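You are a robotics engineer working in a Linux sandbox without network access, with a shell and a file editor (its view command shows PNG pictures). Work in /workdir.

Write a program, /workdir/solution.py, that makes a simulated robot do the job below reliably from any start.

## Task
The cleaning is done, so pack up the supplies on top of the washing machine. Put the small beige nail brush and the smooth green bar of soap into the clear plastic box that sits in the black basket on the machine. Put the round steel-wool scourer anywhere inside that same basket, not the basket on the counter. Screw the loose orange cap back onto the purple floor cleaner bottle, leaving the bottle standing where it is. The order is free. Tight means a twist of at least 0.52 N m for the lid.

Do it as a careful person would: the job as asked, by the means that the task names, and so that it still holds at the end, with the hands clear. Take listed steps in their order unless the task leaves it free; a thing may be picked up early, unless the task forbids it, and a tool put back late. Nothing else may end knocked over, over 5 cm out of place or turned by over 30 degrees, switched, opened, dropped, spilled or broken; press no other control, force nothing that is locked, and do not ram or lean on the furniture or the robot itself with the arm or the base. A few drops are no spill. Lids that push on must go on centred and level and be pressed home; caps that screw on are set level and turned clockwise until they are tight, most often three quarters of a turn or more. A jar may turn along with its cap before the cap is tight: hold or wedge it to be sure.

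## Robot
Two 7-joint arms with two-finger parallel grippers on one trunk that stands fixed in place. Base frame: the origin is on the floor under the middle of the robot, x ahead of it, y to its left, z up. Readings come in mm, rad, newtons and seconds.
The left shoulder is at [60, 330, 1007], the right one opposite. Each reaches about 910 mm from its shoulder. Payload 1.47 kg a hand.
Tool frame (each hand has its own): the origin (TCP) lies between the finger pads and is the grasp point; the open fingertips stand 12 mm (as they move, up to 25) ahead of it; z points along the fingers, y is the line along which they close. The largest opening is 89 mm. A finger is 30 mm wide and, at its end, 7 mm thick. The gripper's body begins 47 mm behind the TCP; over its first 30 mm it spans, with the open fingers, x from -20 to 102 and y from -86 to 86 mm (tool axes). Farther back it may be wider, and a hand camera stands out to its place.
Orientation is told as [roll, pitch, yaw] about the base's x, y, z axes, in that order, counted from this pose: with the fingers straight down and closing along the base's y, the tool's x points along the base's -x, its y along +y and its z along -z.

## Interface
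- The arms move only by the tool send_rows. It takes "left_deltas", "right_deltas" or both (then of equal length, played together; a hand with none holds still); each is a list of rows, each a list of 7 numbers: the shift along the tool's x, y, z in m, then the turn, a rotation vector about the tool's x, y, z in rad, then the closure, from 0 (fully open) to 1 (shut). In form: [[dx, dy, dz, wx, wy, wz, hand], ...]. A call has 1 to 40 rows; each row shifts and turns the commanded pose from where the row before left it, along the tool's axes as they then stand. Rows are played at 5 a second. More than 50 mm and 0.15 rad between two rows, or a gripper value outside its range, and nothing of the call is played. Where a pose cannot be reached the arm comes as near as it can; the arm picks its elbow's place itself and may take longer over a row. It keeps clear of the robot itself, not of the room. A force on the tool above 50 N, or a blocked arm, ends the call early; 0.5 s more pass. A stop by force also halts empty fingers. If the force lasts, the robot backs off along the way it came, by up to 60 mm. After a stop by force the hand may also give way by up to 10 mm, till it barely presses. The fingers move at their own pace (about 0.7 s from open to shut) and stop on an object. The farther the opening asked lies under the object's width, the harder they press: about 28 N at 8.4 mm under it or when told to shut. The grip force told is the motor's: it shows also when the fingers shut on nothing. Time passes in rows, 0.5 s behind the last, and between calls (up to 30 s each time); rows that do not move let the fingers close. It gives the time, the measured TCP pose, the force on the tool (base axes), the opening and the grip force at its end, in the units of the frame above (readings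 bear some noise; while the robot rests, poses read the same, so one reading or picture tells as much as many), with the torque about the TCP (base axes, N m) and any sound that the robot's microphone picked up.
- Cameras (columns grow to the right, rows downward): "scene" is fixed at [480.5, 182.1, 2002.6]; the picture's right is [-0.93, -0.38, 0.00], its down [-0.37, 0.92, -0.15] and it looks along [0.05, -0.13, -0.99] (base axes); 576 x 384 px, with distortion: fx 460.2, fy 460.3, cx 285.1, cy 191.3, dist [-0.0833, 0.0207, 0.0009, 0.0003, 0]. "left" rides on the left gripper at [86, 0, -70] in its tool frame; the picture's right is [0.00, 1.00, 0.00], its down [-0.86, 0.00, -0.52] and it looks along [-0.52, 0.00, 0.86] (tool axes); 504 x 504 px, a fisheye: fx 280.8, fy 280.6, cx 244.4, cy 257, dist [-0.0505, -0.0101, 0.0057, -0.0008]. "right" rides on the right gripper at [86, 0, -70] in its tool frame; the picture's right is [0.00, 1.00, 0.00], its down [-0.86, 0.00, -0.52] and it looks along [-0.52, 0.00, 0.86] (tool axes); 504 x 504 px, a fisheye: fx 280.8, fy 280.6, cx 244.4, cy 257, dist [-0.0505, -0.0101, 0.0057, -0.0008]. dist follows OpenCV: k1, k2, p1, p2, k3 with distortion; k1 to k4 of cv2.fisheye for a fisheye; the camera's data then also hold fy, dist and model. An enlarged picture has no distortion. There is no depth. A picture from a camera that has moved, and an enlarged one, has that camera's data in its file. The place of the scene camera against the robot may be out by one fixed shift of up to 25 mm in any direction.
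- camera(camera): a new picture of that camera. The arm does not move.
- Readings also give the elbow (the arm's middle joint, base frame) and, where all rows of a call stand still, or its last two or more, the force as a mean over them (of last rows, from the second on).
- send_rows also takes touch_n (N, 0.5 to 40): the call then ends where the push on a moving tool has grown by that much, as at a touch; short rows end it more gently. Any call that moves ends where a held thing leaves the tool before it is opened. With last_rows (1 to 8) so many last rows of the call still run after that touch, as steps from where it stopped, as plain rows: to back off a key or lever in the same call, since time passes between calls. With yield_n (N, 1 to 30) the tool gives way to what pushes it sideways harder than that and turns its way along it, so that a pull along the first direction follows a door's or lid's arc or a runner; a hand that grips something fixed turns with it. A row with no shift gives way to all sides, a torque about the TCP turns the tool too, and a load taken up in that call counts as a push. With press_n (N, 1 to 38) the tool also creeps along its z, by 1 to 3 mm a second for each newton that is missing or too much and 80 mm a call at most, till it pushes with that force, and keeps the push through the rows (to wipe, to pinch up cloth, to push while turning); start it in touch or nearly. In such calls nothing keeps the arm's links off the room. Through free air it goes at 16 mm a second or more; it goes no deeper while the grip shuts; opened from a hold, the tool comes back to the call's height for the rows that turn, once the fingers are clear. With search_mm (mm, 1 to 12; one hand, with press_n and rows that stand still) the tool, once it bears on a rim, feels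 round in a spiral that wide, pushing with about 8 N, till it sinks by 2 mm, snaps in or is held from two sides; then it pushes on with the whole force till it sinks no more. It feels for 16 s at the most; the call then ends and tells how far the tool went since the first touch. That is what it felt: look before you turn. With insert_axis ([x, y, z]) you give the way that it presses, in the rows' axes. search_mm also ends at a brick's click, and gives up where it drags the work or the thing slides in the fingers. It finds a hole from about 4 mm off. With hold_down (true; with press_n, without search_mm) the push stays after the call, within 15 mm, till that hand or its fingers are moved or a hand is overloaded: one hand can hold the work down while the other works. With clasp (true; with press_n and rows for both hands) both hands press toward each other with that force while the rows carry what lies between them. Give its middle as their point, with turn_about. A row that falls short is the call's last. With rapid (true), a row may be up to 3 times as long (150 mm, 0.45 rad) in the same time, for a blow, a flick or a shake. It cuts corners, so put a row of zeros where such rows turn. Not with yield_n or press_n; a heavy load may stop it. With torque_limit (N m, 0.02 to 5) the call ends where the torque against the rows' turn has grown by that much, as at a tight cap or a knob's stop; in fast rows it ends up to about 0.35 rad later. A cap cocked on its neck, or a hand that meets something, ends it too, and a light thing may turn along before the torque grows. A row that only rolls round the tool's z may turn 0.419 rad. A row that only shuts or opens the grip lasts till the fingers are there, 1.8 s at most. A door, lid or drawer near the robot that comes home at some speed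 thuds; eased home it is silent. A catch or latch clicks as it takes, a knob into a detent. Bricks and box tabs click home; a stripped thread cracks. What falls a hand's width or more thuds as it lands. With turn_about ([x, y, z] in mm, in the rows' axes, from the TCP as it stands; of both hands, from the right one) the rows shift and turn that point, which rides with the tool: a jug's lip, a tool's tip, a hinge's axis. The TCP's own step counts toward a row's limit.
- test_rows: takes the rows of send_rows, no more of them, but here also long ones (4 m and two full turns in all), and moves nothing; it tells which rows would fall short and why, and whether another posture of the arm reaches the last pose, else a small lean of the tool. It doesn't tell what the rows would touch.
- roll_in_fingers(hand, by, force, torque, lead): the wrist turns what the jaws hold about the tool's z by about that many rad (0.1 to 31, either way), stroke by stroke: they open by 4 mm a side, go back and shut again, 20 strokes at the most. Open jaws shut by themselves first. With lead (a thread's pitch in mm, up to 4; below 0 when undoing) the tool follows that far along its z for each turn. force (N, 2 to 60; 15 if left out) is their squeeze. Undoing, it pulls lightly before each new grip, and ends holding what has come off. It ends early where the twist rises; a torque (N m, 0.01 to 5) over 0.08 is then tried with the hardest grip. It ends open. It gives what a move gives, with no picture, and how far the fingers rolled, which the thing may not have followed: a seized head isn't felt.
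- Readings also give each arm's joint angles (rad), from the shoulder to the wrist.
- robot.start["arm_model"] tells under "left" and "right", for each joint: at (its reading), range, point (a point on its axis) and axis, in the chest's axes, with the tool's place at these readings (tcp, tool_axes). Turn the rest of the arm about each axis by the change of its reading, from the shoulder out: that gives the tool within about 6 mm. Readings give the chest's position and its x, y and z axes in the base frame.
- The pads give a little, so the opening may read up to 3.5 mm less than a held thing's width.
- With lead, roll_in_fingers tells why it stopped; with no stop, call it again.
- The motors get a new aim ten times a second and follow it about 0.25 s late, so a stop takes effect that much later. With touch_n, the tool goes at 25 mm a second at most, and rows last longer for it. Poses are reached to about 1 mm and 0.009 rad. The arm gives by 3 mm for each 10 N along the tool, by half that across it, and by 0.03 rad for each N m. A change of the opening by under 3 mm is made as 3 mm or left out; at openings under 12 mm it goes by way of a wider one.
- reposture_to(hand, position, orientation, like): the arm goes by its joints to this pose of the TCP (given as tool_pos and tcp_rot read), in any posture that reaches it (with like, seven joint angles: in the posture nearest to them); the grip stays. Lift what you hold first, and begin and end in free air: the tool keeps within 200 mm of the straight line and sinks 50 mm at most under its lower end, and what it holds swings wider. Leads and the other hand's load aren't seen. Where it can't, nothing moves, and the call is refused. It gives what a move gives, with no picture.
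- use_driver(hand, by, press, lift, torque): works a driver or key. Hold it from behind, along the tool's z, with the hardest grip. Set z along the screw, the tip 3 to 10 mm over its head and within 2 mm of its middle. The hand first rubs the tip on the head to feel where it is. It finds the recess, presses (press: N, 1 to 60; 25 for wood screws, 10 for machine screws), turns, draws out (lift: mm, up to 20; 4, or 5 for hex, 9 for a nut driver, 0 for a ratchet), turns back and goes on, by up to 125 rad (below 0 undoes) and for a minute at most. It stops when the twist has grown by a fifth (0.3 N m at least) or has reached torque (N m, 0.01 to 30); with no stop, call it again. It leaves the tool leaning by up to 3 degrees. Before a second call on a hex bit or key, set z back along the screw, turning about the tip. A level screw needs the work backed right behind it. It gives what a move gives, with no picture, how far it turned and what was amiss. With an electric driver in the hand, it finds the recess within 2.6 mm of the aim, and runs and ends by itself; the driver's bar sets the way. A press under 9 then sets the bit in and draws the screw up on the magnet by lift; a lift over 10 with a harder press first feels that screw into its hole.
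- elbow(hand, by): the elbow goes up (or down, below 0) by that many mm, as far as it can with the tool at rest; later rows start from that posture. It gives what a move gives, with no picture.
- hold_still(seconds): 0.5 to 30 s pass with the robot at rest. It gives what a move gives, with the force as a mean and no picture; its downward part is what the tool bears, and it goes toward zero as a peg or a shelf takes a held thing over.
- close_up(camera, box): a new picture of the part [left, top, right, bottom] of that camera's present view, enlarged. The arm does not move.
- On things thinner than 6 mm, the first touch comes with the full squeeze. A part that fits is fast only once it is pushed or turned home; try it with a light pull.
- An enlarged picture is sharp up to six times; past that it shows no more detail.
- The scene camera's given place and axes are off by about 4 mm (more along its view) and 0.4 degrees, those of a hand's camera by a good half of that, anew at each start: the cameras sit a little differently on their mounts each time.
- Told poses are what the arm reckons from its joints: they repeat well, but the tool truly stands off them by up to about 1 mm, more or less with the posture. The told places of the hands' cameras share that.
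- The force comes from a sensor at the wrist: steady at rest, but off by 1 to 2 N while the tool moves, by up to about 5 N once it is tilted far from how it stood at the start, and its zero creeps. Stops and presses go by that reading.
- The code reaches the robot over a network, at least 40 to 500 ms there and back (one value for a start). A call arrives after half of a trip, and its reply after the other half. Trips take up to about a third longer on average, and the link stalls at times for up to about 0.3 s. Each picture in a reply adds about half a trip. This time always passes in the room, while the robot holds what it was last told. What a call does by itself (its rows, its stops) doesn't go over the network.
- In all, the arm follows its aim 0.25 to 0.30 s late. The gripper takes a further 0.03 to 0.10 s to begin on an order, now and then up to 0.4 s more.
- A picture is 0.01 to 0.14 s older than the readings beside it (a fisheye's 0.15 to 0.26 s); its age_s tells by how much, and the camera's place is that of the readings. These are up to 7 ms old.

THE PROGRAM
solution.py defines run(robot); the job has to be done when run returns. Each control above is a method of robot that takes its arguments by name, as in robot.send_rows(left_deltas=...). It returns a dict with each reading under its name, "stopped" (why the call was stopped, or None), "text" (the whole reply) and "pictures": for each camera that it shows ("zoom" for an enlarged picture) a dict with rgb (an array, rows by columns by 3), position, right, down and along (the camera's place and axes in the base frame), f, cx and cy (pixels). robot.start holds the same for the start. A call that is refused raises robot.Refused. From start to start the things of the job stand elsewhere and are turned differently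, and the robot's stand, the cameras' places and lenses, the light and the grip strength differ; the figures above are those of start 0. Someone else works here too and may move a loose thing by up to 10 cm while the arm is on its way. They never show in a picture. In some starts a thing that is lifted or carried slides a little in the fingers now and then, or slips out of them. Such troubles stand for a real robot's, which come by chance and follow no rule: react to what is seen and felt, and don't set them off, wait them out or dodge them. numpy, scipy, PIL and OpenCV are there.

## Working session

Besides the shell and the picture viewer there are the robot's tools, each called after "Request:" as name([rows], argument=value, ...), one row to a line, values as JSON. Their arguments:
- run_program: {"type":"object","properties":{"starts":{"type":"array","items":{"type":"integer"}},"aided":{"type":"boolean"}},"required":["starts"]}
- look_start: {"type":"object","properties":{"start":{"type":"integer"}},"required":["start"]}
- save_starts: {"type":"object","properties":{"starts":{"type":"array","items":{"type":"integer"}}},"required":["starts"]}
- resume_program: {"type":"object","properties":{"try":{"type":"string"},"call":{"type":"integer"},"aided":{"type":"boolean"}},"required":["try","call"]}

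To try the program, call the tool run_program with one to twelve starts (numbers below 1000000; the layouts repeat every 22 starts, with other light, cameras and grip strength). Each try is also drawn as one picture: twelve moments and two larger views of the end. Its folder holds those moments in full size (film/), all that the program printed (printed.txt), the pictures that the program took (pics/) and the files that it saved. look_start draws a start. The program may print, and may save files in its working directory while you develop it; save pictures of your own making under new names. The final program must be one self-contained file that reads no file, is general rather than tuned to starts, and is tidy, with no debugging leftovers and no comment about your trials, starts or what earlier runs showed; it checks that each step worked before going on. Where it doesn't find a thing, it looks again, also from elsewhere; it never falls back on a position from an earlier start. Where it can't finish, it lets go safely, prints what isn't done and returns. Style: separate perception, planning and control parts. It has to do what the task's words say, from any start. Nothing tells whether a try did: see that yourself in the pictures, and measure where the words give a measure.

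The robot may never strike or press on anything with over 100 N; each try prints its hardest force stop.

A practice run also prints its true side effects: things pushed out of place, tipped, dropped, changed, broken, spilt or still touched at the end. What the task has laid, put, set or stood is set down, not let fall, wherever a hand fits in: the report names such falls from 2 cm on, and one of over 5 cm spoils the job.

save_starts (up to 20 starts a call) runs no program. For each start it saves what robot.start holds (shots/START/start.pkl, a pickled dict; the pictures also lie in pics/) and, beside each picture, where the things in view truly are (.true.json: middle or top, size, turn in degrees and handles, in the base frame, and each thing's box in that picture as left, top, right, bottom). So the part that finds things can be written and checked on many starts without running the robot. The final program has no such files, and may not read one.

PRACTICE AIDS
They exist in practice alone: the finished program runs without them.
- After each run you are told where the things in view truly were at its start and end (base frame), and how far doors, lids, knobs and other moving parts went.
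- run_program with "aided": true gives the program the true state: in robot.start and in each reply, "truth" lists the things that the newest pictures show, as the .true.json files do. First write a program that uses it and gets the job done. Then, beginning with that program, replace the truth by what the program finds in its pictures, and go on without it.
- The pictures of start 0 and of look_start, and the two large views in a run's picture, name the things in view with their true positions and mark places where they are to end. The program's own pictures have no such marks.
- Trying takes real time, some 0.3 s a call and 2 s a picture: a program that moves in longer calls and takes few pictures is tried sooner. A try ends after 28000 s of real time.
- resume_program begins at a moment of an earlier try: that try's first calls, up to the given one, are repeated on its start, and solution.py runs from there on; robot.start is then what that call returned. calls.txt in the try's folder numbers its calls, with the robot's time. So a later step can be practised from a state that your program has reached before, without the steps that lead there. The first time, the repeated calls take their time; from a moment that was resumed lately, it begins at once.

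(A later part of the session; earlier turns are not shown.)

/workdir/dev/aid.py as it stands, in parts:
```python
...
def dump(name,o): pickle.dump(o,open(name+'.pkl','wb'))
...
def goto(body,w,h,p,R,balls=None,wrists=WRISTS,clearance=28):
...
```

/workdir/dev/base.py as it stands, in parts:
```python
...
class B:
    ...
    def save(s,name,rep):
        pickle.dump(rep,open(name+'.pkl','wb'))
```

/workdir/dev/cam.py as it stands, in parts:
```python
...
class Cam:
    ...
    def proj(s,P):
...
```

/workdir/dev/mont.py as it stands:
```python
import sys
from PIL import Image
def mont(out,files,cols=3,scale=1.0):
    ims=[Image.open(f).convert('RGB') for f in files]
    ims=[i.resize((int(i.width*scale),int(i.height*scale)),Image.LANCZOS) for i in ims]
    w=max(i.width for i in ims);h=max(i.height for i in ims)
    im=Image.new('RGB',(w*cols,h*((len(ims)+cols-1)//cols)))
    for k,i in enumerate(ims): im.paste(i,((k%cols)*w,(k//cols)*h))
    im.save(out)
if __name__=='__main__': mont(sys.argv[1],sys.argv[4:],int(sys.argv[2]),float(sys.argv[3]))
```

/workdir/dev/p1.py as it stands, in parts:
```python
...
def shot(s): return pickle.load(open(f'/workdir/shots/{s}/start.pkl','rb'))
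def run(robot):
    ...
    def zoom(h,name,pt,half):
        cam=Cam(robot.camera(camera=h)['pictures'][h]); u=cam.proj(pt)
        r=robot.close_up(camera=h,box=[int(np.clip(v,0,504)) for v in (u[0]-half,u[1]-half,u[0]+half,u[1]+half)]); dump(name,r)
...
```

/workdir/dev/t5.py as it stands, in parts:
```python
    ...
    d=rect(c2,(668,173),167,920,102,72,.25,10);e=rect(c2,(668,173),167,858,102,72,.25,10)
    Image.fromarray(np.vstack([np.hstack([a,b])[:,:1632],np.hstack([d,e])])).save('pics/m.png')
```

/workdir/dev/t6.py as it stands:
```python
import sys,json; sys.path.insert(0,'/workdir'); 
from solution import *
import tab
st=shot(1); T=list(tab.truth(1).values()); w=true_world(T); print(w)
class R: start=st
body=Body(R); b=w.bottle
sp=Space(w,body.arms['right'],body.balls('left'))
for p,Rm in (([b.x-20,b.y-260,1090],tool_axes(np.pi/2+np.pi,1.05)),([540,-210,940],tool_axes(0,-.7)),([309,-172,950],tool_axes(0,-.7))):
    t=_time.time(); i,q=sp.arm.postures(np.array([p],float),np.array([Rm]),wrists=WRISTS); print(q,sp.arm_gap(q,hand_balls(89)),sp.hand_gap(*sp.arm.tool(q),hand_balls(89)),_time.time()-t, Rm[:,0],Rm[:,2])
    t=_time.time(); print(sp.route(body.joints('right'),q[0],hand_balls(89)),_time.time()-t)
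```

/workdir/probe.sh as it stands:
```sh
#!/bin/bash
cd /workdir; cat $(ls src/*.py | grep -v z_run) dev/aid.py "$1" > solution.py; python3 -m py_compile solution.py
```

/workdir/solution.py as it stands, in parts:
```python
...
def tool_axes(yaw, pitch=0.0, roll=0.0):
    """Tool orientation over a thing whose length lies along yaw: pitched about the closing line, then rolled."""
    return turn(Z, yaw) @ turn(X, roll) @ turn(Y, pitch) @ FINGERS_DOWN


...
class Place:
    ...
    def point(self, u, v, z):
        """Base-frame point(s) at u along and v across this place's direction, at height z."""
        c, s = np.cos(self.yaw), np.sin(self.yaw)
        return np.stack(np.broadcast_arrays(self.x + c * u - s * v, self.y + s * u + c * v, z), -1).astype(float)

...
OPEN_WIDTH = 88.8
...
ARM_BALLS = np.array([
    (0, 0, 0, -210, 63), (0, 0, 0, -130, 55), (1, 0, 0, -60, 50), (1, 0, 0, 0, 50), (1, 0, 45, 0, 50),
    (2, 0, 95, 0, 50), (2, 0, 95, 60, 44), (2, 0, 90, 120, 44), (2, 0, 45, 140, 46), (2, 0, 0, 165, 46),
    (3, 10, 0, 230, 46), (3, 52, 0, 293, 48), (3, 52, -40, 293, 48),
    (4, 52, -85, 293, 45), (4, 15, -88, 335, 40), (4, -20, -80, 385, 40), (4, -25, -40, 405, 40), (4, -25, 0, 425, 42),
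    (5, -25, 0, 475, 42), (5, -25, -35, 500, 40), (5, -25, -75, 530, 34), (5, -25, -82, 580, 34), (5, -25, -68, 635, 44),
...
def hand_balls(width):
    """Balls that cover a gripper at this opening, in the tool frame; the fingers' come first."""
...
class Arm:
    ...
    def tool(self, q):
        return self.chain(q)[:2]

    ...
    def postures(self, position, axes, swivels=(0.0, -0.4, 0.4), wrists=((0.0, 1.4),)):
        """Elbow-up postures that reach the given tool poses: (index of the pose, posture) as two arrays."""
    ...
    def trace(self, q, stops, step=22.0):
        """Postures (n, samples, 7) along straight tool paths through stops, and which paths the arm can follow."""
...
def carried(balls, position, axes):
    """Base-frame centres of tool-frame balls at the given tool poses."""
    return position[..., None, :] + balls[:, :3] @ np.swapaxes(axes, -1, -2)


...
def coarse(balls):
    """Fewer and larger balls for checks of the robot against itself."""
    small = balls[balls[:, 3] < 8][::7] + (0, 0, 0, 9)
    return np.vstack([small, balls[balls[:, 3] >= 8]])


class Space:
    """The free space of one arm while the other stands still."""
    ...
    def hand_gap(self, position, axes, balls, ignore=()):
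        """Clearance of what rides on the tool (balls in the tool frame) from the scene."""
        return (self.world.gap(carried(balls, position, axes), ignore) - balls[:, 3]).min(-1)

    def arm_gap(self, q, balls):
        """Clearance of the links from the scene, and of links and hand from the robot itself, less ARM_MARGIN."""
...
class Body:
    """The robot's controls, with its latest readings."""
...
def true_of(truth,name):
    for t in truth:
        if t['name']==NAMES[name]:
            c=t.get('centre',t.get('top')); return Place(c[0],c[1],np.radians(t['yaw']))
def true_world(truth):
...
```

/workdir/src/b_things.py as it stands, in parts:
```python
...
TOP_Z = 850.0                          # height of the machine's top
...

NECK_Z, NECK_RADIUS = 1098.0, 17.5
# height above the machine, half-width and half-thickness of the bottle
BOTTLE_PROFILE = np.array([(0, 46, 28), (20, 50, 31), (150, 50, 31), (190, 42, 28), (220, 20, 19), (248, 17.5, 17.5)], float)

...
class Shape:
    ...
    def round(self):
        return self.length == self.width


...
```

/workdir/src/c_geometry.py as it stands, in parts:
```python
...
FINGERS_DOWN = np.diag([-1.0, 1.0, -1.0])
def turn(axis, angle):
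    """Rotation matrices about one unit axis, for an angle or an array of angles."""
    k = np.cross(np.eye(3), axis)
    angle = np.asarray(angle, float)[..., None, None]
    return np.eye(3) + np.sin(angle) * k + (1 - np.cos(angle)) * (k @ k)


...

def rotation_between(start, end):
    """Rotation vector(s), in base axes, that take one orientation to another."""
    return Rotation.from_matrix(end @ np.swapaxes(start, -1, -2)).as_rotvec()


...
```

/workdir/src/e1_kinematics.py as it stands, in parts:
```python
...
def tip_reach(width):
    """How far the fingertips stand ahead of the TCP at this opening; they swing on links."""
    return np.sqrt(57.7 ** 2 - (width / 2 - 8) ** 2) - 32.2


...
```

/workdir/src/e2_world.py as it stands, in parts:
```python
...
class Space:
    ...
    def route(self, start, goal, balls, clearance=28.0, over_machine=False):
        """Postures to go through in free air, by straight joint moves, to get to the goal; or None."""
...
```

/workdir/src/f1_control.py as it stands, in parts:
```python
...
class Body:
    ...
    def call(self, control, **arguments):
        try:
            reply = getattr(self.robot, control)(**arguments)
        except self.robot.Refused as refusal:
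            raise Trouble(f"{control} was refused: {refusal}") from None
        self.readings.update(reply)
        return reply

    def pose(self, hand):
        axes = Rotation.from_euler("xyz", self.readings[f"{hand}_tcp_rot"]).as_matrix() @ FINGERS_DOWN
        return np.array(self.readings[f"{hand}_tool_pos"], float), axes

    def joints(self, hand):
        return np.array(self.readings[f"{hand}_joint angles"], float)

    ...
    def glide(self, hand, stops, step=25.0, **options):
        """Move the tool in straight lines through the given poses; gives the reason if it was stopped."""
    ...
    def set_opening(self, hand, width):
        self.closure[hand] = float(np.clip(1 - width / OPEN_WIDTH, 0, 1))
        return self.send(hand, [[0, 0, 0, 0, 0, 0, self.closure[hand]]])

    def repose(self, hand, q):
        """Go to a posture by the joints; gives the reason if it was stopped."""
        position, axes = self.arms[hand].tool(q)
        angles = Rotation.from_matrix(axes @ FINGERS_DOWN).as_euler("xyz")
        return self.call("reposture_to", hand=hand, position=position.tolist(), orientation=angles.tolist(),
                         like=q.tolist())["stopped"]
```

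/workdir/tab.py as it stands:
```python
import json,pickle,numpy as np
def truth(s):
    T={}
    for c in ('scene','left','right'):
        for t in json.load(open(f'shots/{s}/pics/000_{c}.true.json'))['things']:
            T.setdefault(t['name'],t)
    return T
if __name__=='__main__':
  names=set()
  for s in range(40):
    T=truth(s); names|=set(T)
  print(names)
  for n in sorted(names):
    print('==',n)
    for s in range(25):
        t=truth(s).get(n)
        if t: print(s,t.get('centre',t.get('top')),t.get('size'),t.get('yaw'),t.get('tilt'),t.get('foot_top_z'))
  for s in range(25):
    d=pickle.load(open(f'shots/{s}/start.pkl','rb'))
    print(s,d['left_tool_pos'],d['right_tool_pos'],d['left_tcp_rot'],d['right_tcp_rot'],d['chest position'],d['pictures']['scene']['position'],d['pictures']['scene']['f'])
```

```bash
cd /workdir; sed -i 's/^import tab/import tab, time as _time/' dev/t6.py; python3 dev/t6.py | tail -n +2
```

```text
[[ 0.23 -0.52  0.    2.48  1.14  1.19 -1.82]
 [ 0.07 -0.    0.    2.14 -1.99 -1.24  1.1 ]
 [ 0.23 -0.52  0.    2.48  1.14  1.19 -1.82]
 [ 0.07 -0.    0.    2.14 -1.99 -1.24  1.1 ]
 [ 0.23 -0.52  0.    2.48  1.14  1.19 -1.82]
 [ 0.23 -0.52  0.    2.48  1.14  1.19 -1.82]
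 [ 0.74 -0.58 -0.4   2.51  0.95  0.97 -1.7 ]
 [ 0.47 -0.   -0.4   2.14 -1.99 -1.24  1.1 ]
 [ 0.74 -0.58 -0.4   2.51  0.95  0.97 -1.7 ]
 [ 0.47 -0.   -0.4   2.14 -1.99 -1.24  1.1 ]
 [ 0.74 -0.58 -0.4   2.51  0.95  0.97 -1.7 ]
 [ 0.74 -0.58 -0.4   2.51  0.95  0.97 -1.7 ]
 [-0.3  -0.57  0.4   2.46  1.29  1.43 -1.9 ]
 [-0.33 -0.    0.4   2.14 -1.99 -1.24  1.1 ]
 [-0.3  -0.57  0.4   2.46  1.29  1.43 -1.9 ]
 [-0.3  -0.57  0.4   2.46  1.29  1.43 -1.9 ]
 [-0.3  -0.57  0.4   2.46  1.29  1.43 -1.9 ]
 [-0.3  -0.57  0.4   2.46  1.29  1.43 -1.9 ]] [ 3.85 -3.74  3.85 -3.74  3.85  3.85 -2.47 -3.73 -2.47 -3.73 -2.47 -2.47  7.23 -3.75  7.23  7.23  7.23  7.23] [91.19 91.19 91.19 91.19 91.19 91.19 91.19 91.19 91.19 91.19 91.19 91.19 91.19 91.19 91.19 91.19 91.19 91.19] 0.012347221374511719 [0.   0.5  0.87] [ 0.    0.87 -0.5 ]
[array([ 0.73, -0.28, -0.18,  1.89,  0.58,  1.78, -2.34]), array([ 0.23, -0.52,  0.  ,  2.48,  1.14,  1.19, -1.82])] 0.1450057029724121
[[ 0.17 -0.14  0.    2.53 -1.03  0.13 -1.98]
 [ 0.17 -0.14  0.    2.53 -1.03  0.13 -1.98]
 [ 0.17 -0.14  0.    2.53 -1.03  0.13 -1.98]
 [ 0.17 -0.14  0.    2.53 -1.03  0.13 -1.98]
 [ 0.52  0.07  0.    2.17  2.24 -0.42  1.27]
 [ 0.17 -0.14  0.    2.53 -1.03  0.13 -1.98]
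 [ 0.57 -0.15 -0.4   2.51 -1.14  0.18 -1.9 ]
 [ 0.57 -0.15 -0.4   2.51 -1.14  0.18 -1.9 ]
 [ 0.57 -0.15 -0.4   2.51 -1.14  0.18 -1.9 ]
 [ 0.57 -0.15 -0.4   2.51 -1.14  0.18 -1.9 ]
 [ 0.89  0.08 -0.4   2.16  2.32 -0.4   1.19]
 [ 0.57 -0.15 -0.4   2.51 -1.14  0.18 -1.9 ]
 [-0.23 -0.16  0.4   2.55 -0.87  0.08 -2.11]
 [-0.23 -0.16  0.4   2.55 -0.87  0.08 -2.11]
 [-0.23 -0.16  0.4   2.55 -0.87  0.08 -2.11]
 [-0.23 -0.16  0.4   2.55 -0.87  0.08 -2.11]
 [-0.23 -0.16  0.4   2.55 -0.87  0.08 -2.11]
 [-0.23 -0.16  0.4   2.55 -0.87  0.08 -2.11]] [ 0.08  0.08  0.08  0.08 27.81  0.08  2.84  2.84  2.84  2.84 27.83  2.84 -3.12 -3.12 -3.12 -3.12 -3.12 -3.12] [41.28 41.28 41.28 41.28 41.28 41.28 41.28 41.28 41.28 41.28 41.28 41.28 41.28 41.28 41.28 41.28 41.28 41.28] 0.010921478271484375 [-0.76  0.   -0.64] [ 0.64  0.   -0.76]
[array([ 0.17, -0.14,  0.  ,  2.53, -1.03,  0.13, -1.98])] 0.013959646224975586
[[ 1.28 -0.4   0.    2.72  2.18 -0.85  1.95]
 [ 1.28 -0.4   0.    2.72  2.18 -0.85  1.95]
 [ 1.34 -1.14 -0.4   3.01 -1.12  1.15 -1.58]
 [ 1.75 -0.44 -0.4   2.75  2.04 -1.01  2.1 ]
 [ 1.34 -1.14 -0.4   3.01 -1.12  1.15 -1.58]
 [ 1.34 -1.14 -0.4   3.01 -1.12  1.15 -1.58]
 [ 1.75 -0.44 -0.4   2.75  2.04 -1.01  2.1 ]
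 [ 1.34 -1.14 -0.4   3.01 -1.12  1.15 -1.58]
 [ 0.79 -0.42  0.4   2.68  2.37 -0.72  1.74]] [27.56 27.56 28.22 27.49 28.22 28.22 27.49 28.22 27.64] [81.81 81.81 81.81 81.81 81.81 81.81 81.81 81.81 81.81] 0.010685443878173828 [-0.76  0.   -0.64] [ 0.64  0.   -0.76]
[array([ 1.04, -0.22, -0.31,  2.18,  0.77,  0.75, -0.97]), array([ 1.28, -0.4 ,  0.  ,  2.72,  2.18, -0.85,  1.95])] 0.16844582557678223
```

Request:
run_program(starts=[1], aided=true)

```text
start 1: the program ran to its end; ended at 12 s after 15 calls; force stops 0; side effects: none; picture: runs/006_start1/film.png
truly, at the start (base frame, mm): nail brush middle [690.0, -210.0, 867.0], turned 90.0 degrees; clear box top [713.0, 96.0, 858.0], turned -143.0 degrees; bar of soap middle [439.0, -212.0, 867.0], turned 92.0 degrees; steel scourer middle [388.0, -30.0, 867.0], turned 33.0 degrees; spare basket middle [700.0, 116.0, 923.0], turned -143.0 degrees; cleaner bottle middle [394.0, 190.0, 975.0], turned 0.0 degrees; washer start button middle [407.0, -137.0, 850.0], slid to -0.0 (shut 0.0, open 2.0); washer power button middle [388.0, -102.0, 850.0], slid to -0.0 (shut 0.0, open 2.0); lid middle [400.0, 60.0, 862.0], turned 0.0 degrees; spare checked cloth middle [635.0, 220.0, 933.0], its own corners [[716.0, 286.0, 861.0], [556.0, 165.0, 859.0], [568.0, 145.0, 894.0], [734.0, 261.0, 895.0]], 17% lying open
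truly, at the end (base frame, mm): nail brush middle [690.0, -210.0, 867.0], turned 90.0 degrees; clear box top [713.0, 96.0, 858.0], turned -143.0 degrees; bar of soap middle [439.0, -212.0, 867.0], turned 92.0 degrees; steel scourer middle [388.0, -30.0, 867.0], turned 33.0 degrees; spare basket middle [700.0, 116.0, 923.0], turned -143.0 degrees; cleaner bottle middle [394.0, 190.0, 975.0], turned 0.0 degrees; washer start button middle [407.0, -137.0, 850.0], slid to -0.0 (shut 0.0, open 2.0); washer power button middle [388.0, -102.0, 850.0], slid to -0.0 (shut 0.0, open 2.0); lid middle [400.0, 60.0, 862.0], turned 0.0 degrees; washing machine lid middle [652.0, 29.0, 843.0], turned to -0.0 degrees (shut 0.0, open 98.0); spare checked cloth middle [635.0, 220.0, 933.0], its own corners [[716.0, 286.0, 861.0], [556.0, 165.0, 859.0], [568.0, 145.0, 894.0], [734.0, 261.0, 895.0]], 17% lying open
truly, parts that move: washer start button slides from 0 (shut) to 2 (open) mm: -0 at the start, -0 to -0 on the way, -0 at the end; washer power button slides from 0 (shut) to 2 (open) mm: -0 at the start, -0 to -0 on the way, -0 at the end; washing machine lid turns from 0 (shut) to 98 (open) degrees: -0 at the start, -0 to -0 on the way, -0 at the end
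repose right None dt 1.7 dq [-0.34 -0.05  0.21  0.49  0.67 -0.18  0.16] err [-0.01 -0.    0.01 -0.    0.    0.   -0.  ] [ 0.57 -0.16  0.2 ]
repose right None dt 1.5 dq [-0.49 -0.24  0.17  0.6   0.56 -0.59  0.52] err [-0.01  0.01  0.   -0.    0.    0.01  0.  ] [-0.   0.1 -0.1]
time_s: 3.2
left_tool_pos: [344.5, 186.1, 1257.8]
left_tcp_rot: [0.0, 0.0, 0.0]
left_wrist_force: [0.1, -0.2, 0.2]
left_ft_torque: [0.03, 0.02, 0.0]
left_gripper_width: 88.8
left_finger_force: 0.1
left_joint angles: [0.836, -0.339, -0.246, 1.499, -0.087, 1.97, -2.573]
left_elbow: [35.9, 375.1, 1299.7]
right_tool_pos: [374.0, -69.9, 1089.9]
right_tcp_rot: [-0.009, 1.052, -1.576]
right_wrist_force: [-2.3, -3.4, -1.1]
right_ft_torque: [0.4, -0.18, -0.32]
right_gripper_width: 88.8
right_finger_force: 0.0
right_joint angles: [0.22, -0.513, 0.002, 2.477, 1.143, 1.201, -1.817]
right_elbow: [-35.9, -350.9, 1288.0]
chest position: [-0.1, -0.1, 1007.3]
chest axes: [[1.0, -0.0001, 0.0], [0.0001, 1.0, 0.0001], [0.0, -0.0001, 1.0]]
repose right None dt 3.0 dq [ 0.13  0.13  0.03 -0.18 -1.07 -0.51 -0.32] err [ 0.01  0.   -0.01 -0.   -0.01 -0.    0.01] [ 0.19 -0.21  0.26]
repose right None dt 2.0 dq [-0.2   0.24 -0.02  0.23 -1.09 -0.57  0.15] err [-0.06 -0.    0.06  0.    0.   -0.01 -0.  ] [-0.4  0.3 -0.1]
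repose right None dt 2.5 dq [ 1.23 -0.99 -0.46  0.48 -0.09  1.03  0.4 ] err [-0.04  0.02  0.03  0.    0.02 -0.04 -0.02] [ 0.3  0.3 -0.3]
```

```bash
cd /workdir; cat > dev/t7.py <<'E'
import sys; sys.path.insert(0,'dev')
from cam import *
from PIL import Image
def side(name,o,e,ur,zr,res,g):
    c=Cam(pickle.load(open(f'runs/006_start1/{name}.pkl','rb'))['pictures']['zoom']); print(c.o)
    Zz,U=np.meshgrid(np.arange(zr[1],zr[0],-res),np.arange(ur[0],ur[1],res),indexing='ij')
    P=np.stack([o[0]+U*e[0],o[1]+U*e[1],Zz+850],-1)
    uv=c.proj(P).astype(np.float32); im=cv2.remap(c.rgb,uv[...,0],uv[...,1],cv2.INTER_CUBIC)
    im=(255*np.clip(im/220.,0,1)**.6).astype(np.uint8)
    for z in range(0,zr[1],g):
        if z<zr[0]: continue
        y=min(int((zr[1]-z)/res),len(im)-1); im[y,::6]=(0,255,255); cv2.putText(im,str(z),(0,y),0,.35,(255,255,0))
    for u in range(ur[0],ur[1],g):
        x=int((u-ur[0])/res); im[::6,x]=(0,255,255); cv2.putText(im,str(u),(x-10,10),0,.33,(255,255,0))
    return im
a=side('bottle',(394,190),(1,0),(-70,70),(-10,270),.35,10)
Image.fromarray(a).save('pics/a.png')
b=side('neck',(390,190),(1,0),(-40,40),(190,270),.2,10)
out=np.zeros((800,400*4,3),np.uint8); out[:,:400]=a; out[:400,400:800]=b
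for k,n in enumerate(('neck','brush','soap','scourer')):
    im=pickle.load(open(f'runs/006_start1/{n}.pkl','rb'))['pictures']['zoom']['rgb']; im=cv2.resize(im,(400,400),interpolation=cv2.INTER_AREA)
    y,x=[(400,400),(0,800),(0,1200),(400,800)][k]; out[y:y+400,x:x+400]=im
Image.fromarray(out).save('pics/m.png')
E
python3 dev/t7.py
```

```text
[ 375.   -88.5 1199.4]
[ 374.9  -88.4 1199.2]
```

View /workdir/pics/m.png

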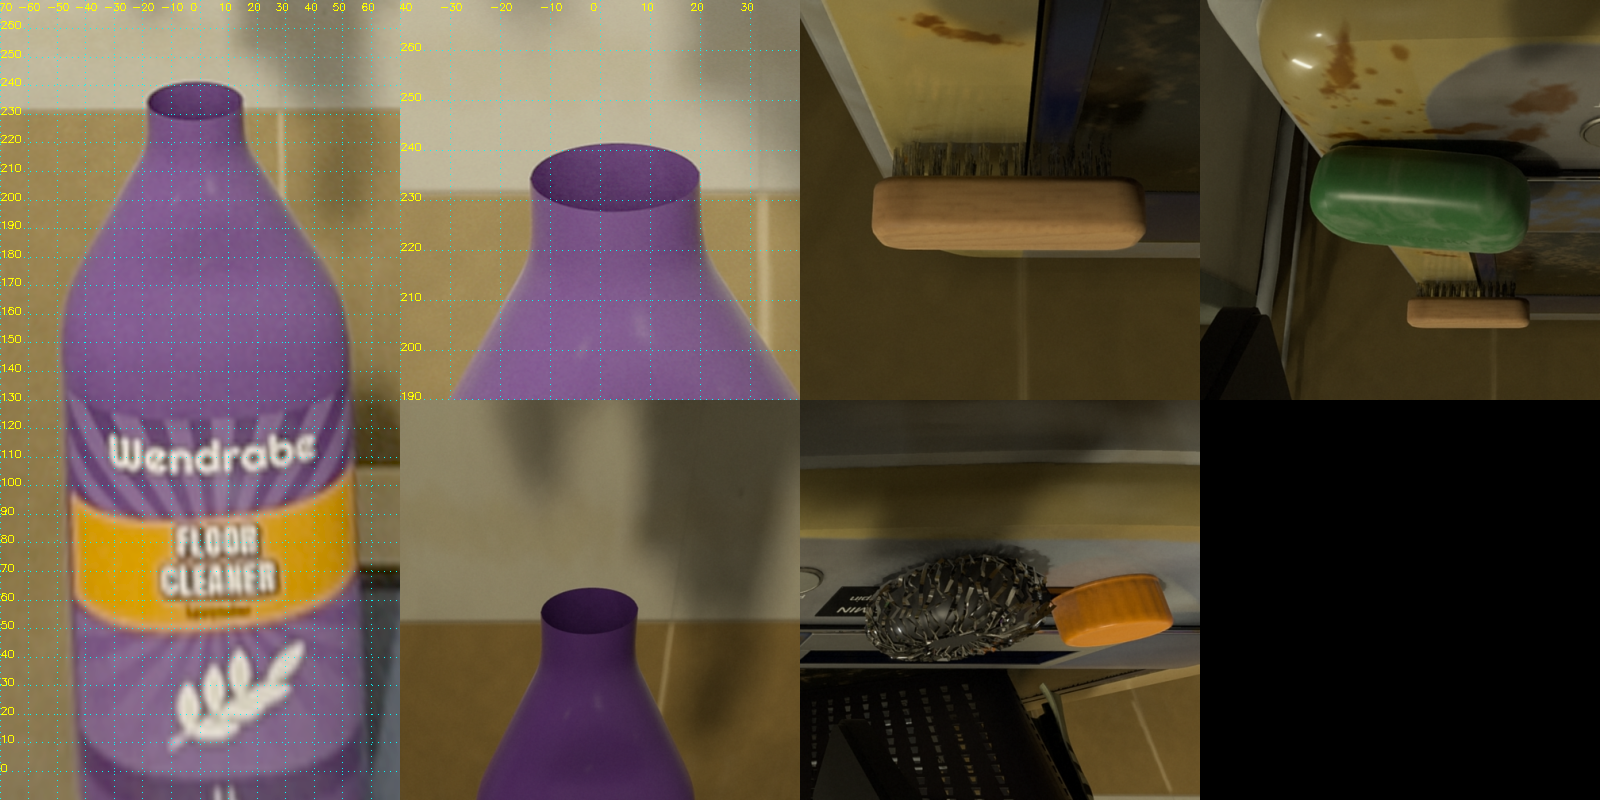

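```bash
cd /workdir
python3 - <<'E'
s=open('/workdir/src/b_things.py').read()
s=s.replace("NECK_Z, NECK_RADIUS = 1098.0, 17.5","NECK_Z, NECK_RADIUS = 1098.0, 17.0")
s=s.replace("[(0, 46, 28), (20, 50, 31), (150, 50, 31), (190, 42, 28), (220, 20, 19), (248, 17.5, 17.5)]","[(0, 50, 31), (150, 50, 31), (165, 48, 30), (180, 41, 28), (200, 28, 23), (215, 19, 18), (222, 17, 17), (248, 17, 17)]")
open('/workdir/src/b_things.py','w').write(s)
E
cat > src/e4_bottle.py <<'E'


# ======================================================================================
# Planning: holding the bottle
# ======================================================================================

SIDE_WRISTS = ((0.0, 1.4), (0.0, -0.6), (1.5, 1.0), (-1.5, 1.0), (2.6, 0.8), (-2.6, 0.8))


@dataclass
class Reach:
    """A way in to a tool pose: the posture to start from in free air, and the straight legs from there."""
    entry: np.ndarray
    stops: list
    final: np.ndarray
    cost: float


def plan_bottle_holds(space):
    """Ways to take the bottle by its flat sides, best first."""
    bottle, arm = space.world.bottle, space.arm
    options = np.array(list(itertools.product((0, np.pi), np.radians((0, 12, 24, 36)), (0, 1), (120, 145))))
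    side, dip, camera_up, height = options.T
    axes = np.where(camera_up[:, None, None] > 0, tool_axes(bottle.yaw + side + np.pi, np.pi / 2 - dip),
                    tool_axes(bottle.yaw + side, dip - np.pi / 2))
    short = 12 + 22 * np.sin(dip) ** 2
    position = bottle.point(-short * np.cos(side), 0, TOP_Z + height)
    index, q = arm.postures(position, axes, (0.0, -0.5, 0.5), SIDE_WRISTS)
    _, first = np.unique(np.round(q * 5), axis=0, return_index=True)
    index, q = index[first], q[first]
    position, axes = position[index], axes[index]
    balls, reaches = hand_balls(OPEN_WIDTH), []
    for back, up in ((85, 0), (60, 50), (25, 125)):
        outside = position - back * axes[..., 2] + up * Z
        path, good = arm.trace(q, [(outside, axes)])
        tools = arm.tool(path)
        gap = np.minimum(space.hand_gap(*tools, balls, ["bottle"]).min(1) - 12, space.arm_gap(path, balls).min(1))
        good &= (gap > 0) & (space.hand_gap(*tools, balls).min(1) > 1)
        cost = 40 / (gap + 10) + 0.5 * dip[index] + 0.004 * up + 0.3 / (np.abs(path[..., 5]).min(1) + 0.1)
        reaches += [Reach(path[k, -1], [(position[k], axes[k])], q[k], cost[k]) for k in np.flatnonzero(good)]
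    return sorted(reaches, key=lambda reach: reach.cost)
E
cat > dev/t8.py <<'E'
import sys,json; sys.path.insert(0,'/workdir'); 
from solution import *
import tab, time
def arm_balls(arm,q,w):
    g=coarse(hand_balls(w)); return np.column_stack([np.vstack([arm.balls(q),carried(g,*arm.tool(q))]),np.r_[ARM_BALLS[:,4],g[:,3]]])
for s in range(22):
    st=shot(s); T=list(tab.truth(s).values()); w=true_world(T); w.things={}
    class R: start=st
    body=Body(R); b=w.bottle
    sc,ho=('right','left') if s==21 else ('left','right')
    A=body.arms[sc]; 
    i,qs=A.postures(np.array([b.point(0,0,1095.)]),np.array([tool_axes(np.pi)]),swivels=(0,))
    i,qh=A.postures(np.array([b.point(0,0,1180.)]),np.array([tool_axes(np.pi)]),swivels=(0,))
    t=time.time()
    sp=Space(w,body.arms[ho],arm_balls(A,qh[0],40)); rs=plan_bottle_holds(sp); t=time.time()-t
    ok=[]
    for k,r in enumerate(rs[:60]):
        sp2=Space(w,A,arm_balls(body.arms[ho],r.final,62)); q=np.tile(qs[0],(13,1)); q[:,6]=np.linspace(-3,3,13)
        g=sp2.arm_gap(q,hand_balls(48)).min()
        if g>0: ok.append((k,g,r))
    print(s,round(np.degrees(b.yaw)),len(rs),len(ok),'%.1fs'%t,end=' ')
    if ok:
        k,g,r=ok[0]; p,R=r.stops[0]; print(k,'g %.0f c %.2f'%(g,r.cost),r.final,p,'z',R[:,2],'camz %.2f'%R[2,0],body.arms[ho].tool(r.entry)[0]-p)
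    else: print()
E
./probe.sh dev/p1.py; python3 dev/t8.py
```

```text
0 -89 148 36 0.3s 0 g 15 c 2.39 [ 1.19  0.37 -0.5   2.2   2.25  1.3  -2.55] [400.21 188.   970.  ] z [-0.02  1.   -0.  ] camz 1.00 [  1.48 -84.99   0.  ]
1 0 52 0 0.2s 
2 -95 159 35 0.2s 0 g 15 c 1.26 [ 1.08  0.36 -0.5   2.21  2.24  1.3  -2.56] [450.95 145.05 970.  ] z [ 0.09  1.   -0.  ] camz 1.00 [ -7.41 -84.68   0.  ]
3 -112 169 29 0.2s 0 g 5 c 1.31 [ 1.35  0.21 -0.5   2.38  2.76  1.05 -2.84] [404.5  163.87 970.  ] z [ 0.37  0.93 -0.  ] camz 1.00 [-31.84 -78.81   0.  ]
4 106 108 30 0.2s 0 g 4 c 1.23 [ 1.    0.43 -0.5   2.12  1.9   1.57 -2.48] [399.31 141.46 970.  ] z [-0.28  0.96 -0.  ] camz 1.00 [ 23.43 -81.71   0.  ]
5 82 144 36 0.2s 0 g 14 c 1.26 [ 1.02  0.46 -0.5   2.08  2.26  1.3  -2.5 ] [503.33 146.12 970.  ] z [ 0.14  0.99 -0.  ] camz 1.00 [-11.83 -84.17   0.  ]
6 -71 4 0 0.2s 
7 108 6 0 0.2s 
8 0 151 39 0.2s 0 g 28 c 1.36 [ 0.78  0.57  0.5   1.78 -1.83  1.33 -0.9 ] [481.05 190.   970.  ] z [ 0.98  0.   -0.21] camz -0.98 [-83.14  -0.    17.67]
9 0 150 39 0.2s 0 g 28 c 1.37 [ 0.78  0.57  0.5   1.78 -1.83  1.33 -0.9 ] [481.05 190.   970.  ] z [ 0.98  0.   -0.21] camz -0.98 [-83.14  -0.    17.67]
10 3 32 8 0.2s 14 g 5 c 2.30 [ 1.35  0.46  0.    1.69 -1.34  1.13 -1.11] [377.38 243.18 995.  ] z [ 0.91  0.05 -0.41] camz -0.91 [-54.74  -2.87  74.4 ]
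11 0 51 0 0.2s 
12 -3 70 29 0.1s 6 g 16 c 1.67 [ 0.87  0.54  0.5   1.69 -1.54  1.31 -1.04] [428.38 209.82 970.  ] z [ 0.91 -0.05 -0.41] camz -0.91 [-54.74   2.87  74.4 ]
13 0 52 0 0.2s 
14 0 46 0 0.2s 
15 -79 99 28 0.2s 0 g 3 c 1.47 [ 0.64  0.37  0.    2.05  1.91  1.28 -2.47] [413.29 183.22 995.  ] z [-0.19  0.98 -0.  ] camz 1.00 [ 11.45 -58.9   50.  ]
16 0 89 29 0.2s 0 g 14 c 1.56 [ 0.86  0.47  0.5   1.85 -1.73  1.38 -0.92] [431.05 190.   995.  ] z [ 0.98  0.   -0.21] camz -0.98 [-58.69  -0.    62.47]
17 120 0 0 0.1s 
18 -94 111 35 0.2s 0 g 14 c 1.28 [ 1.12  0.7  -0.5   1.71  2.35  1.21 -2.37] [511.16 259.03 970.  ] z [ 0.07  1.   -0.  ] camz 1.00 [ -5.93 -84.79   0.  ]
19 0 87 29 0.2s 0 g 15 c 1.56 [ 0.86  0.47  0.5   1.85 -1.73  1.38 -0.92] [431.05 190.   995.  ] z [ 0.98  0.   -0.21] camz -0.98 [-58.69  -0.    62.47]
20 87 154 30 0.2s 0 g 12 c 1.27 [ 1.16  0.44 -0.5   2.1   2.29  1.27 -2.52] [442.37 194.02 970.  ] z [ 0.05  1.   -0.  ] camz 1.00 [ -4.45 -84.88   0.  ]
21 -45 105 30 0.1s 0 g 12 c 1.34 [ 1.27  0.73 -0.5   2.08  0.1  -1.15  0.29] [ 511.51 -170.51  995.  ] z [ 0.71 -0.71 -0.  ] camz 1.00 [-60.1  60.1   0. ]
```

```bash
cd /workdir; cat dev/cam.py > dev/p2.py; cat >> dev/p2.py <<'E'
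def show(body,h,tag,rep=None):
    r=body.readings; p,R=body.pose(h)
    print(tag,'t',r['time_s'],p,r[h+'_tcp_rot'],'F',r[h+'_wrist_force'],'T',r[h+'_ft_torque'],'w',r[h+'_gripper_width'],r[h+'_finger_force'],'q7',r[h+'_joint angles'][6],'|',r['stopped'])
def extra(rep):
    print('   >>',[l for l in rep['text'].split('\n') if not (l.startswith(('left_','right_','chest','time_s')))])
def run(robot):
    body=Body(robot); w=true_world(robot.start['truth'])
    def zoom(h,name,pt,half):
        cam=Cam(robot.camera(camera=h)['pictures'][h]); u=cam.proj(pt)
        r=robot.close_up(camera=h,box=[int(np.clip(v,0,504)) for v in (u[0]-half,u[1]-half,u[0]+half,u[1]+half)]); r['st']={k:v for k,v in body.readings.items() if k!='pictures'}; dump(name,r)
        print([(t['name'],t['centre'],t['yaw'],t['tilt']) for t in r['truth'] if t['name'] in ('lid','cleaner bottle')])
    b=w.bottle; c=w.things['cap']; L,Rr='left','right'
    R=tool_axes(np.pi/2+np.pi)
    R=tool_axes(0)
    goto(body,w,L,c.point(0,0,1130),R,wrists=((0,1.4),))
    dump('fingers',robot.close_up(camera=L,box=[80,200,420,504]))
    body.glide(L,[(c.point(0,0,950),R)]); zoom(L,'cap',c.point(0,0,870),60)
    body.set_opening(L,56)
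    z=850+6+tip_reach(40)
    body.glide(L,[(c.point(0,0,z),R)],step=15); show(body,L,'down')
    body.set_opening(L,30); show(body,L,'grip')
    body.glide(L,[(c.point(0,0,1180),R)]); show(body,L,'up'); zoom(L,'held',body.pose(L)[0],70)
    w.things.pop('cap')
    R=tool_axes(np.pi)
    goto(body,w,L,b.point(0,0,1165),R,wrists=((0,1.4),))
    sp=Space(w,body.arms[Rr],body.balls(L)); r=plan_bottle_holds(sp)[0]
    for v in sp.route(body.joints(Rr),r.entry,hand_balls(89)): print(body.repose(Rr,v))
    print(body.glide(Rr,r.stops,step=12)); show(body,Rr,'in')
    body.set_opening(Rr,68); show(body,Rr,'68'); body.set_opening(Rr,54); show(body,Rr,'held')
    zoom(L,'neck',b.point(0,0,1085),70); zoom(Rr,'side',b.point(0,0,1100),80)
    body.glide(L,[(b.point(0,0,1135),R)]); body.call('hold_still',seconds=.5); show(body,L,'hover')
    body.glide(L,[(b.point(0,0,1080),R)],step=3,touch_n=4); show(body,L,'touch'); show(body,Rr,'holder')
    zoom(Rr,'side2',b.point(0,0,1100),60)
    rep=body.call('send_rows',left_deltas=[[0,0,0,0,0,0,body.closure[L]]]*5,press_n=8,search_mm=4); extra(rep); show(body,L,'search')
    zoom(Rr,'side3',b.point(0,0,1100),60)
    for k in range(3):
        rep=body.call('roll_in_fingers',hand=L,by=9,force=20,torque=.62,lead=3); extra(rep); show(body,L,'roll'); show(body,Rr,'holder')
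        zoom(Rr,'side4%d'%k,b.point(0,0,1100),60)
        break
E
./probe.sh dev/p2.py
```

```text
(no output)
```

Request:
run_program(starts=[2], aided=true)

```text
start 2: the program ran to its end; ended at 66 s after 32 calls; force stops 0; side effects: none; picture: runs/007_start2/film.png
truly, at the start (base frame, mm): nail brush middle [740.0, -210.0, 867.0], turned 90.0 degrees; clear box top [756.0, 128.0, 858.0], turned -38.0 degrees; bar of soap middle [489.0, -211.0, 868.0], turned 92.0 degrees; steel scourer middle [460.0, -33.0, 867.0], turned 0.0 degrees; spare basket middle [740.0, 110.0, 923.0], turned -38.0 degrees; cleaner bottle middle [452.0, 157.0, 974.0], turned -95.0 degrees; washer power button middle [438.0, -102.0, 850.0], slid to -0.0 (shut 0.0, open 2.0); washer start button middle [457.0, -137.0, 850.0], slid to -0.0 (shut 0.0, open 2.0); lid middle [450.0, 60.0, 862.0], turned 0.0 degrees; spare checked cloth middle [657.0, 21.0, 933.0], its own corners [[572.0, 82.0, 861.0], [731.0, -41.0, 859.0], [747.0, -24.0, 894.0], [591.0, 106.0, 895.0]], 17% lying open
truly, at the end (base frame, mm): nail brush middle [740.0, -210.0, 867.0], turned 90.0 degrees; clear box top [756.0, 128.0, 858.0], turned -38.0 degrees; bar of soap middle [489.0, -211.0, 868.0], turned 92.0 degrees; steel scourer middle [460.0, -33.0, 867.0], turned 0.0 degrees; spare basket middle [740.0, 110.0, 923.0], turned -38.0 degrees; cleaner bottle middle [460.0, 204.0, 974.0], turned -93.0 degrees; lid middle [446.0, 56.0, 862.0], turned -5.0 degrees; spare checked cloth middle [657.0, 21.0, 933.0], its own corners [[572.0, 82.0, 861.0], [731.0, -41.0, 859.0], [747.0, -24.0, 894.0], [591.0, 106.0, 895.0]], 17% lying open; washer start button middle [457.0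, -137.0, 850.0], slid to -0.0 (shut 0.0, open 2.0); washing machine lid middle [702.0, 29.0, 843.0], turned to -0.0 degrees (shut 0.0, open 98.0); clear plastic box middle [756.0, 128.0, 887.0], turned -38.0 degrees
truly, parts that move: washer power button slides from 0 (shut) to 2 (open) mm: -0 at the start, -0 to -0 on the way, -0 at the end; washer start button slides from 0 (shut) to 2 (open) mm: -0 at the start, -0 to -0 on the way, -0 at the end; washing machine lid turns from 0 (shut) to 98 (open) degrees: -0 at the start, -0 to -0 on the way, -0 at the end
_path("solution.py")["run"](Robot())
None
None
in t 25.8 [450.9 145.4 995.5] [-0.648, 1.571, -2.302] F [0.8, 0.3, -0.1] T [0.01, 0.0, 0.13] w 88.9 0.0 q7 -2.527 | None
68 t 27.1 [450.8 145.1 995.3] [-0.625, 1.57, -2.281] F [0.7, 0.3, -0.2] T [0.03, 0.0, 0.1] w 68.0 0.0 q7 -2.529 | None
held t 28.4 [450.  145.2 995.9] [-1.321, 1.569, -2.974] F [-1.4, -0.6, 1.5] T [0.05, 0.07, 0.21] w 55.1 2.6 q7 -2.525 | None
[('cleaner bottle', [455.0, 193.0, 974.0], -101.0, 1), ('lid', [451.0, 156.0, 1147.0], -180.0, 1)]
[('cleaner bottle', [455.0, 193.0, 974.0], -101.0, 1), ('lid', [451.0, 156.0, 1147.0], -180.0, 1)]
hover t 32.8 [ 452.6  157.6 1135.4] [0.001, -0.002, -3.141] F [-0.5, -0.3, 0.3] T [0.06, -0.07, 0.01] w 39.2 22.9 q7 0.415 | None
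touch t 34.7 [ 452.1  157.7 1128.5] [0.0, 0.002, -3.14] F [-0.2, -0.3, 0.4] T [0.05, -0.01, 0.0] w 39.2 23.5 q7 0.417 | stopped in row 5 (left hand): the force on the tool changed by as much as was asked; the commanded pose now lies on the row's line, as far along as the tool got
holder t 34.7 [449.8 144.9 995.6] [-1.442, 1.566, -3.094] F [-0.5, 0.4, 0.3] T [0.1, 0.01, 0.22] w 54.7 2.5 q7 -2.524 | stopped in row 5 (left hand): the force on the tool changed by as much as was asked; the commanded pose now lies on the row's line, as far along as the tool got
[('cleaner bottle', [455.0, 193.0, 974.0], -101.0, 1), ('lid', [451.0, 157.0, 1110.0], -180.0, 0)]
   >> ["left joints allow a turn about the tool's z of: [3.491, -2.618]", 'the left tool went since the first touch: [-1.2, -5.7, -6.0]', 'stopped in row 5 (left hand): it sank and bears again, or is held from two sides; the commanded pose is now the measured one']
search t 42.1 [ 451.2  151.3 1122.5] [-0.016, 0.009, -3.142] F [-0.1, -0.5, 2.1] T [0.14, -0.02, 0.0] w 39.2 22.8 q7 0.438 | stopped in row 5 (left hand): it sank and bears again, or is held from two sides; the commanded pose is now the measured one
[('cleaner bottle', [455.0, 193.0, 974.0], -101.0, 1), ('lid', [450.0, 151.0, 1104.0], -180.0, 1)]
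   >> ['heard: thud', 'fingers rolled: 3.142', 'strokes: 2', 'stopped: the grip shut on nothing']
roll t 64.7 [ 450.2  153.8 1119.3] [-0.019, 0.01, -3.138] F [-0.1, -0.7, 0.3] T [0.1, -0.01, 0.0] w 0.0 22.9 q7 0.431 | the grip shut on nothing
holder t 64.7 [450.1 144.4 995.6] [-1.377, 1.567, -3.029] F [0.9, 0.2, -0.5] T [0.07, 0.0, 0.14] w 54.0 0.2 q7 -2.525 | the grip shut on nothing
[('cleaner bottle', [460.0, 204.0, 974.0], -93.0, 0), ('lid', [446.0, 56.0, 862.0], -5.0, 180)]
```

```bash
cd /workdir; R=runs/007_start2; head -22 $R/printed.txt | cut -c1-260; python3 dev/mont.py pics/m.png 4 0.8 $(ls $R/pics/*zoom.png)
```

```text
repose left None dt 1.5 dq [-0.2   0.4   0.08  0.09  0.03 -0.48 -0.11] err [ 0.05  0.01 -0.04 -0.01 -0.    0.01  0.  ] [-0.  -0.4  0.1]
[('cleaner bottle', [451.0, 191.0, 974.0], -101.0, 0), ('lid', [450.0, 60.0, 862.0], 0.0, 0)]
down t 8.7 [450.9  60.4 880.2] [0.0, 0.004, -0.002] F [0.0, -0.1, -0.1] T [0.02, 0.01, -0.01] w 56.2 0.2 q7 -2.545 | None
grip t 10.0 [450.5  60.6 880.2] [0.0, 0.002, -0.002] F [0.0, -0.4, 0.1] T [0.06, 0.0, 0.0] w 39.2 22.8 q7 -2.545 | None
up t 13.3 [ 449.6   59.1 1179.6] [0.0, 0.004, 0.0] F [0.1, -0.6, 0.0] T [0.1, 0.01, 0.0] w 39.2 23.0 q7 -2.534 | None
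[('cleaner bottle', [451.0, 191.0, 974.0], -101.0, 0), ('lid', [449.0, 59.0, 1161.0], 0.0, 0)]
repose left None dt 5.3 dq [-0.18 -0.19 -0.01  0.26 -0.   -0.07  2.95] err [ 0.02  0.   -0.02  0.    0.   -0.    0.  ] [-0.2 -0.2 -0.2]
None
None
None
in t 25.8 [450.9 145.4 995.5] [-0.648, 1.571, -2.302] F [0.8, 0.3, -0.1] T [0.01, 0.0, 0.13] w 88.9 0.0 q7 -2.527 | None
68 t 27.1 [450.8 145.1 995.3] [-0.625, 1.57, -2.281] F [0.7, 0.3, -0.2] T [0.03, 0.0, 0.1] w 68.0 0.0 q7 -2.529 | None
held t 28.4 [450.  145.2 995.9] [-1.321, 1.569, -2.974] F [-1.4, -0.6, 1.5] T [0.05, 0.07, 0.21] w 55.1 2.6 q7 -2.525 | None
[('cleaner bottle', [455.0, 193.0, 974.0], -101.0, 1), ('lid', [451.0, 156.0, 1147.0], -180.0, 1)]
[('cleaner bottle', [455.0, 193.0, 974.0], -101.0, 1), ('lid', [451.0, 156.0, 1147.0], -180.0, 1)]
hover t 32.8 [ 452.6  157.6 1135.4] [0.001, -0.002, -3.141] F [-0.5, -0.3, 0.3] T [0.06, -0.07, 0.01] w 39.2 22.9 q7 0.415 | None
touch t 34.7 [ 452.1  157.7 1128.5] [0.0, 0.002, -3.14] F [-0.2, -0.3, 0.4] T [0.05, -0.01, 0.0] w 39.2 23.5 q7 0.417 | stopped in row 5 (left hand): the force on the tool changed by as much as was asked; the commanded pose now lies on the row's line, as far a
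holder t 34.7 [449.8 144.9 995.6] [-1.442, 1.566, -3.094] F [-0.5, 0.4, 0.3] T [0.1, 0.01, 0.22] w 54.7 2.5 q7 -2.524 | stopped in row 5 (left hand): the force on the tool changed by as much as was asked; the commanded pose now lies on the row's line, as far a
[('cleaner bottle', [455.0, 193.0, 974.0], -101.0, 1), ('lid', [451.0, 157.0, 1110.0], -180.0, 0)]
   >> ["left joints allow a turn about the tool's z of: [3.491, -2.618]", 'the left tool went since the first touch: [-1.2, -5.7, -6.0]', 'stopped in row 5 (left hand): it sank and bears again, or is held from two sides; the commanded pose is now the measured 
```

View /workdir/pics/m.png

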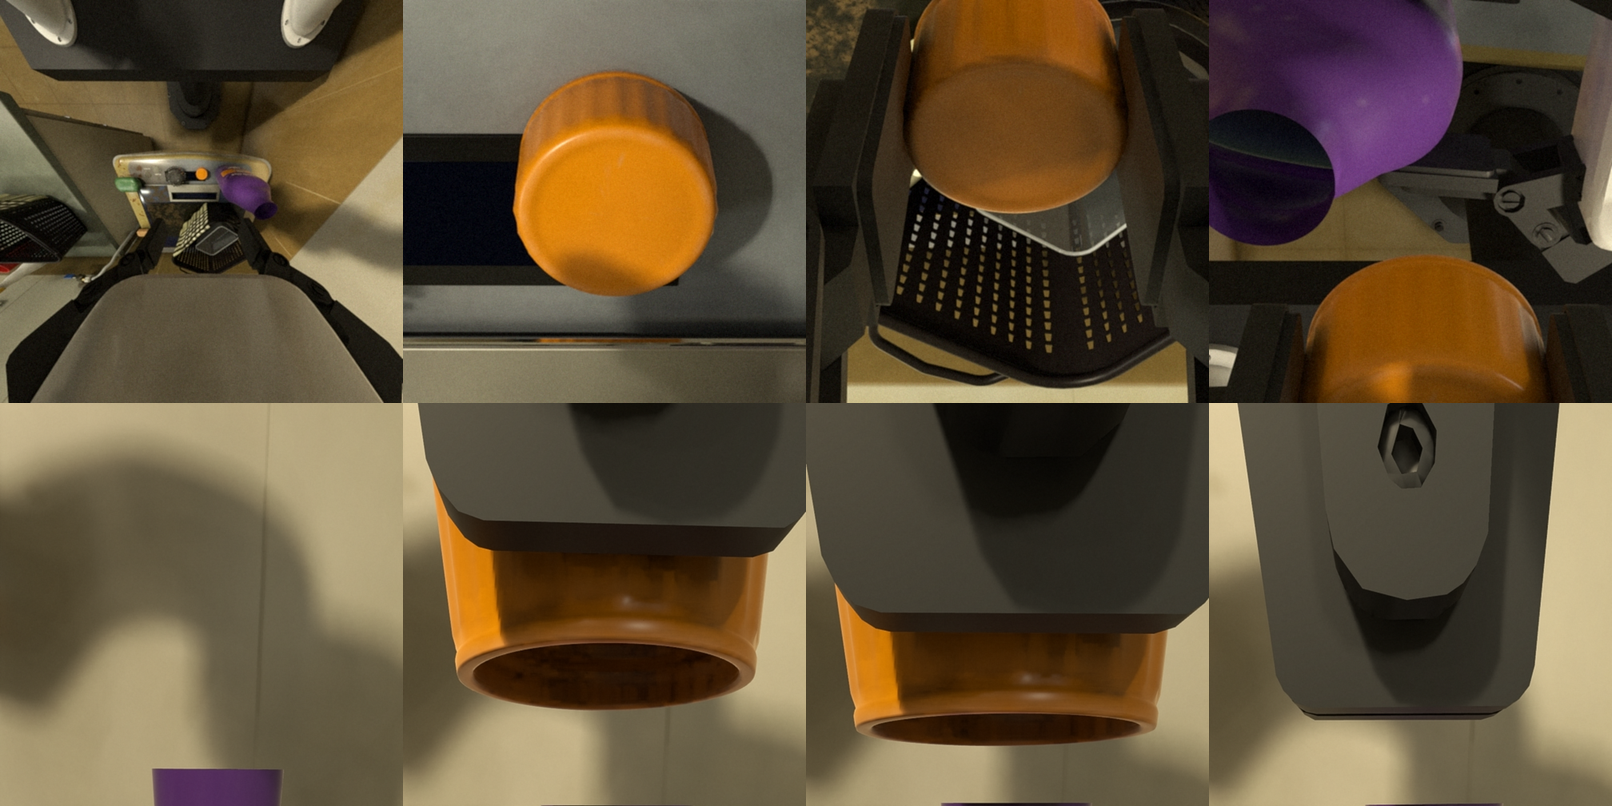

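```bash
cd /workdir; python3 - <<'E'
s=open('dev/p2.py').read()
s=s.replace("    dump('fingers',robot.close_up(camera=L,box=[80,200,420,504]))\n","    dump('fingers',robot.close_up(camera=L,box=[110,270,390,450]))\n")
s=s.replace("        print([(t['name']","        nb=true_of(r['truth'],'bottle')\n        if nb: w.bottle=nb\n        print([(t['name']")
s=s.replace("    w.things.pop('cap')\n","    w.things.pop('cap'); b=w.bottle\n")
s=s.replace("    body.glide(L,[(b.point(0,0,1135),R)])","    b=w.bottle\n    body.glide(L,[(b.point(0,0,1135),R)])")
open('dev/p2.py','w').write(s)
s=open('src/f1_control.py').read()
s=s.replace('''        angles = Rotation.from_matrix(axes @ FINGERS_DOWN).as_euler("xyz")
        return self.call("reposture_to", hand=hand, position=position.tolist(), orientation=angles.tolist(),
''','''        return self.call("reposture_to", hand=hand, position=position.tolist(), orientation=roll_pitch_yaw(axes),
''')
open('src/f1_control.py','w').write(s)
s=open('src/c_geometry.py').read()
s=s.replace('''def rotation_between(''','''def roll_pitch_yaw(axes):
    """A tool orientation as the robot tells it."""
    spin = axes @ FINGERS_DOWN
    yaw = np.arctan2(spin[1, 0], spin[0, 0])
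    rest = turn(Z, -yaw) @ spin
    return [float(np.arctan2(-rest[1, 2], rest[1, 1])), float(np.arctan2(-rest[2, 0], rest[0, 0])), float(yaw)]


def rotation_between(''')
open('src/c_geometry.py','w').write(s)
E
./probe.sh dev/p2.py; python3 -c "
from solution import *
for k in range(5):
    R=Rotation.random().as_matrix() if k else tool_axes(.7,np.pi/2); print(np.abs(Rotation.from_euler('xyz',roll_pitch_yaw(R)).as_matrix()@FINGERS_DOWN-R).max())"
```

```text
2.220446049250313e-16
3.3306690738754696e-16
1.1102230246251565e-16
1.6653345369377348e-16
2.220446049250313e-16
```

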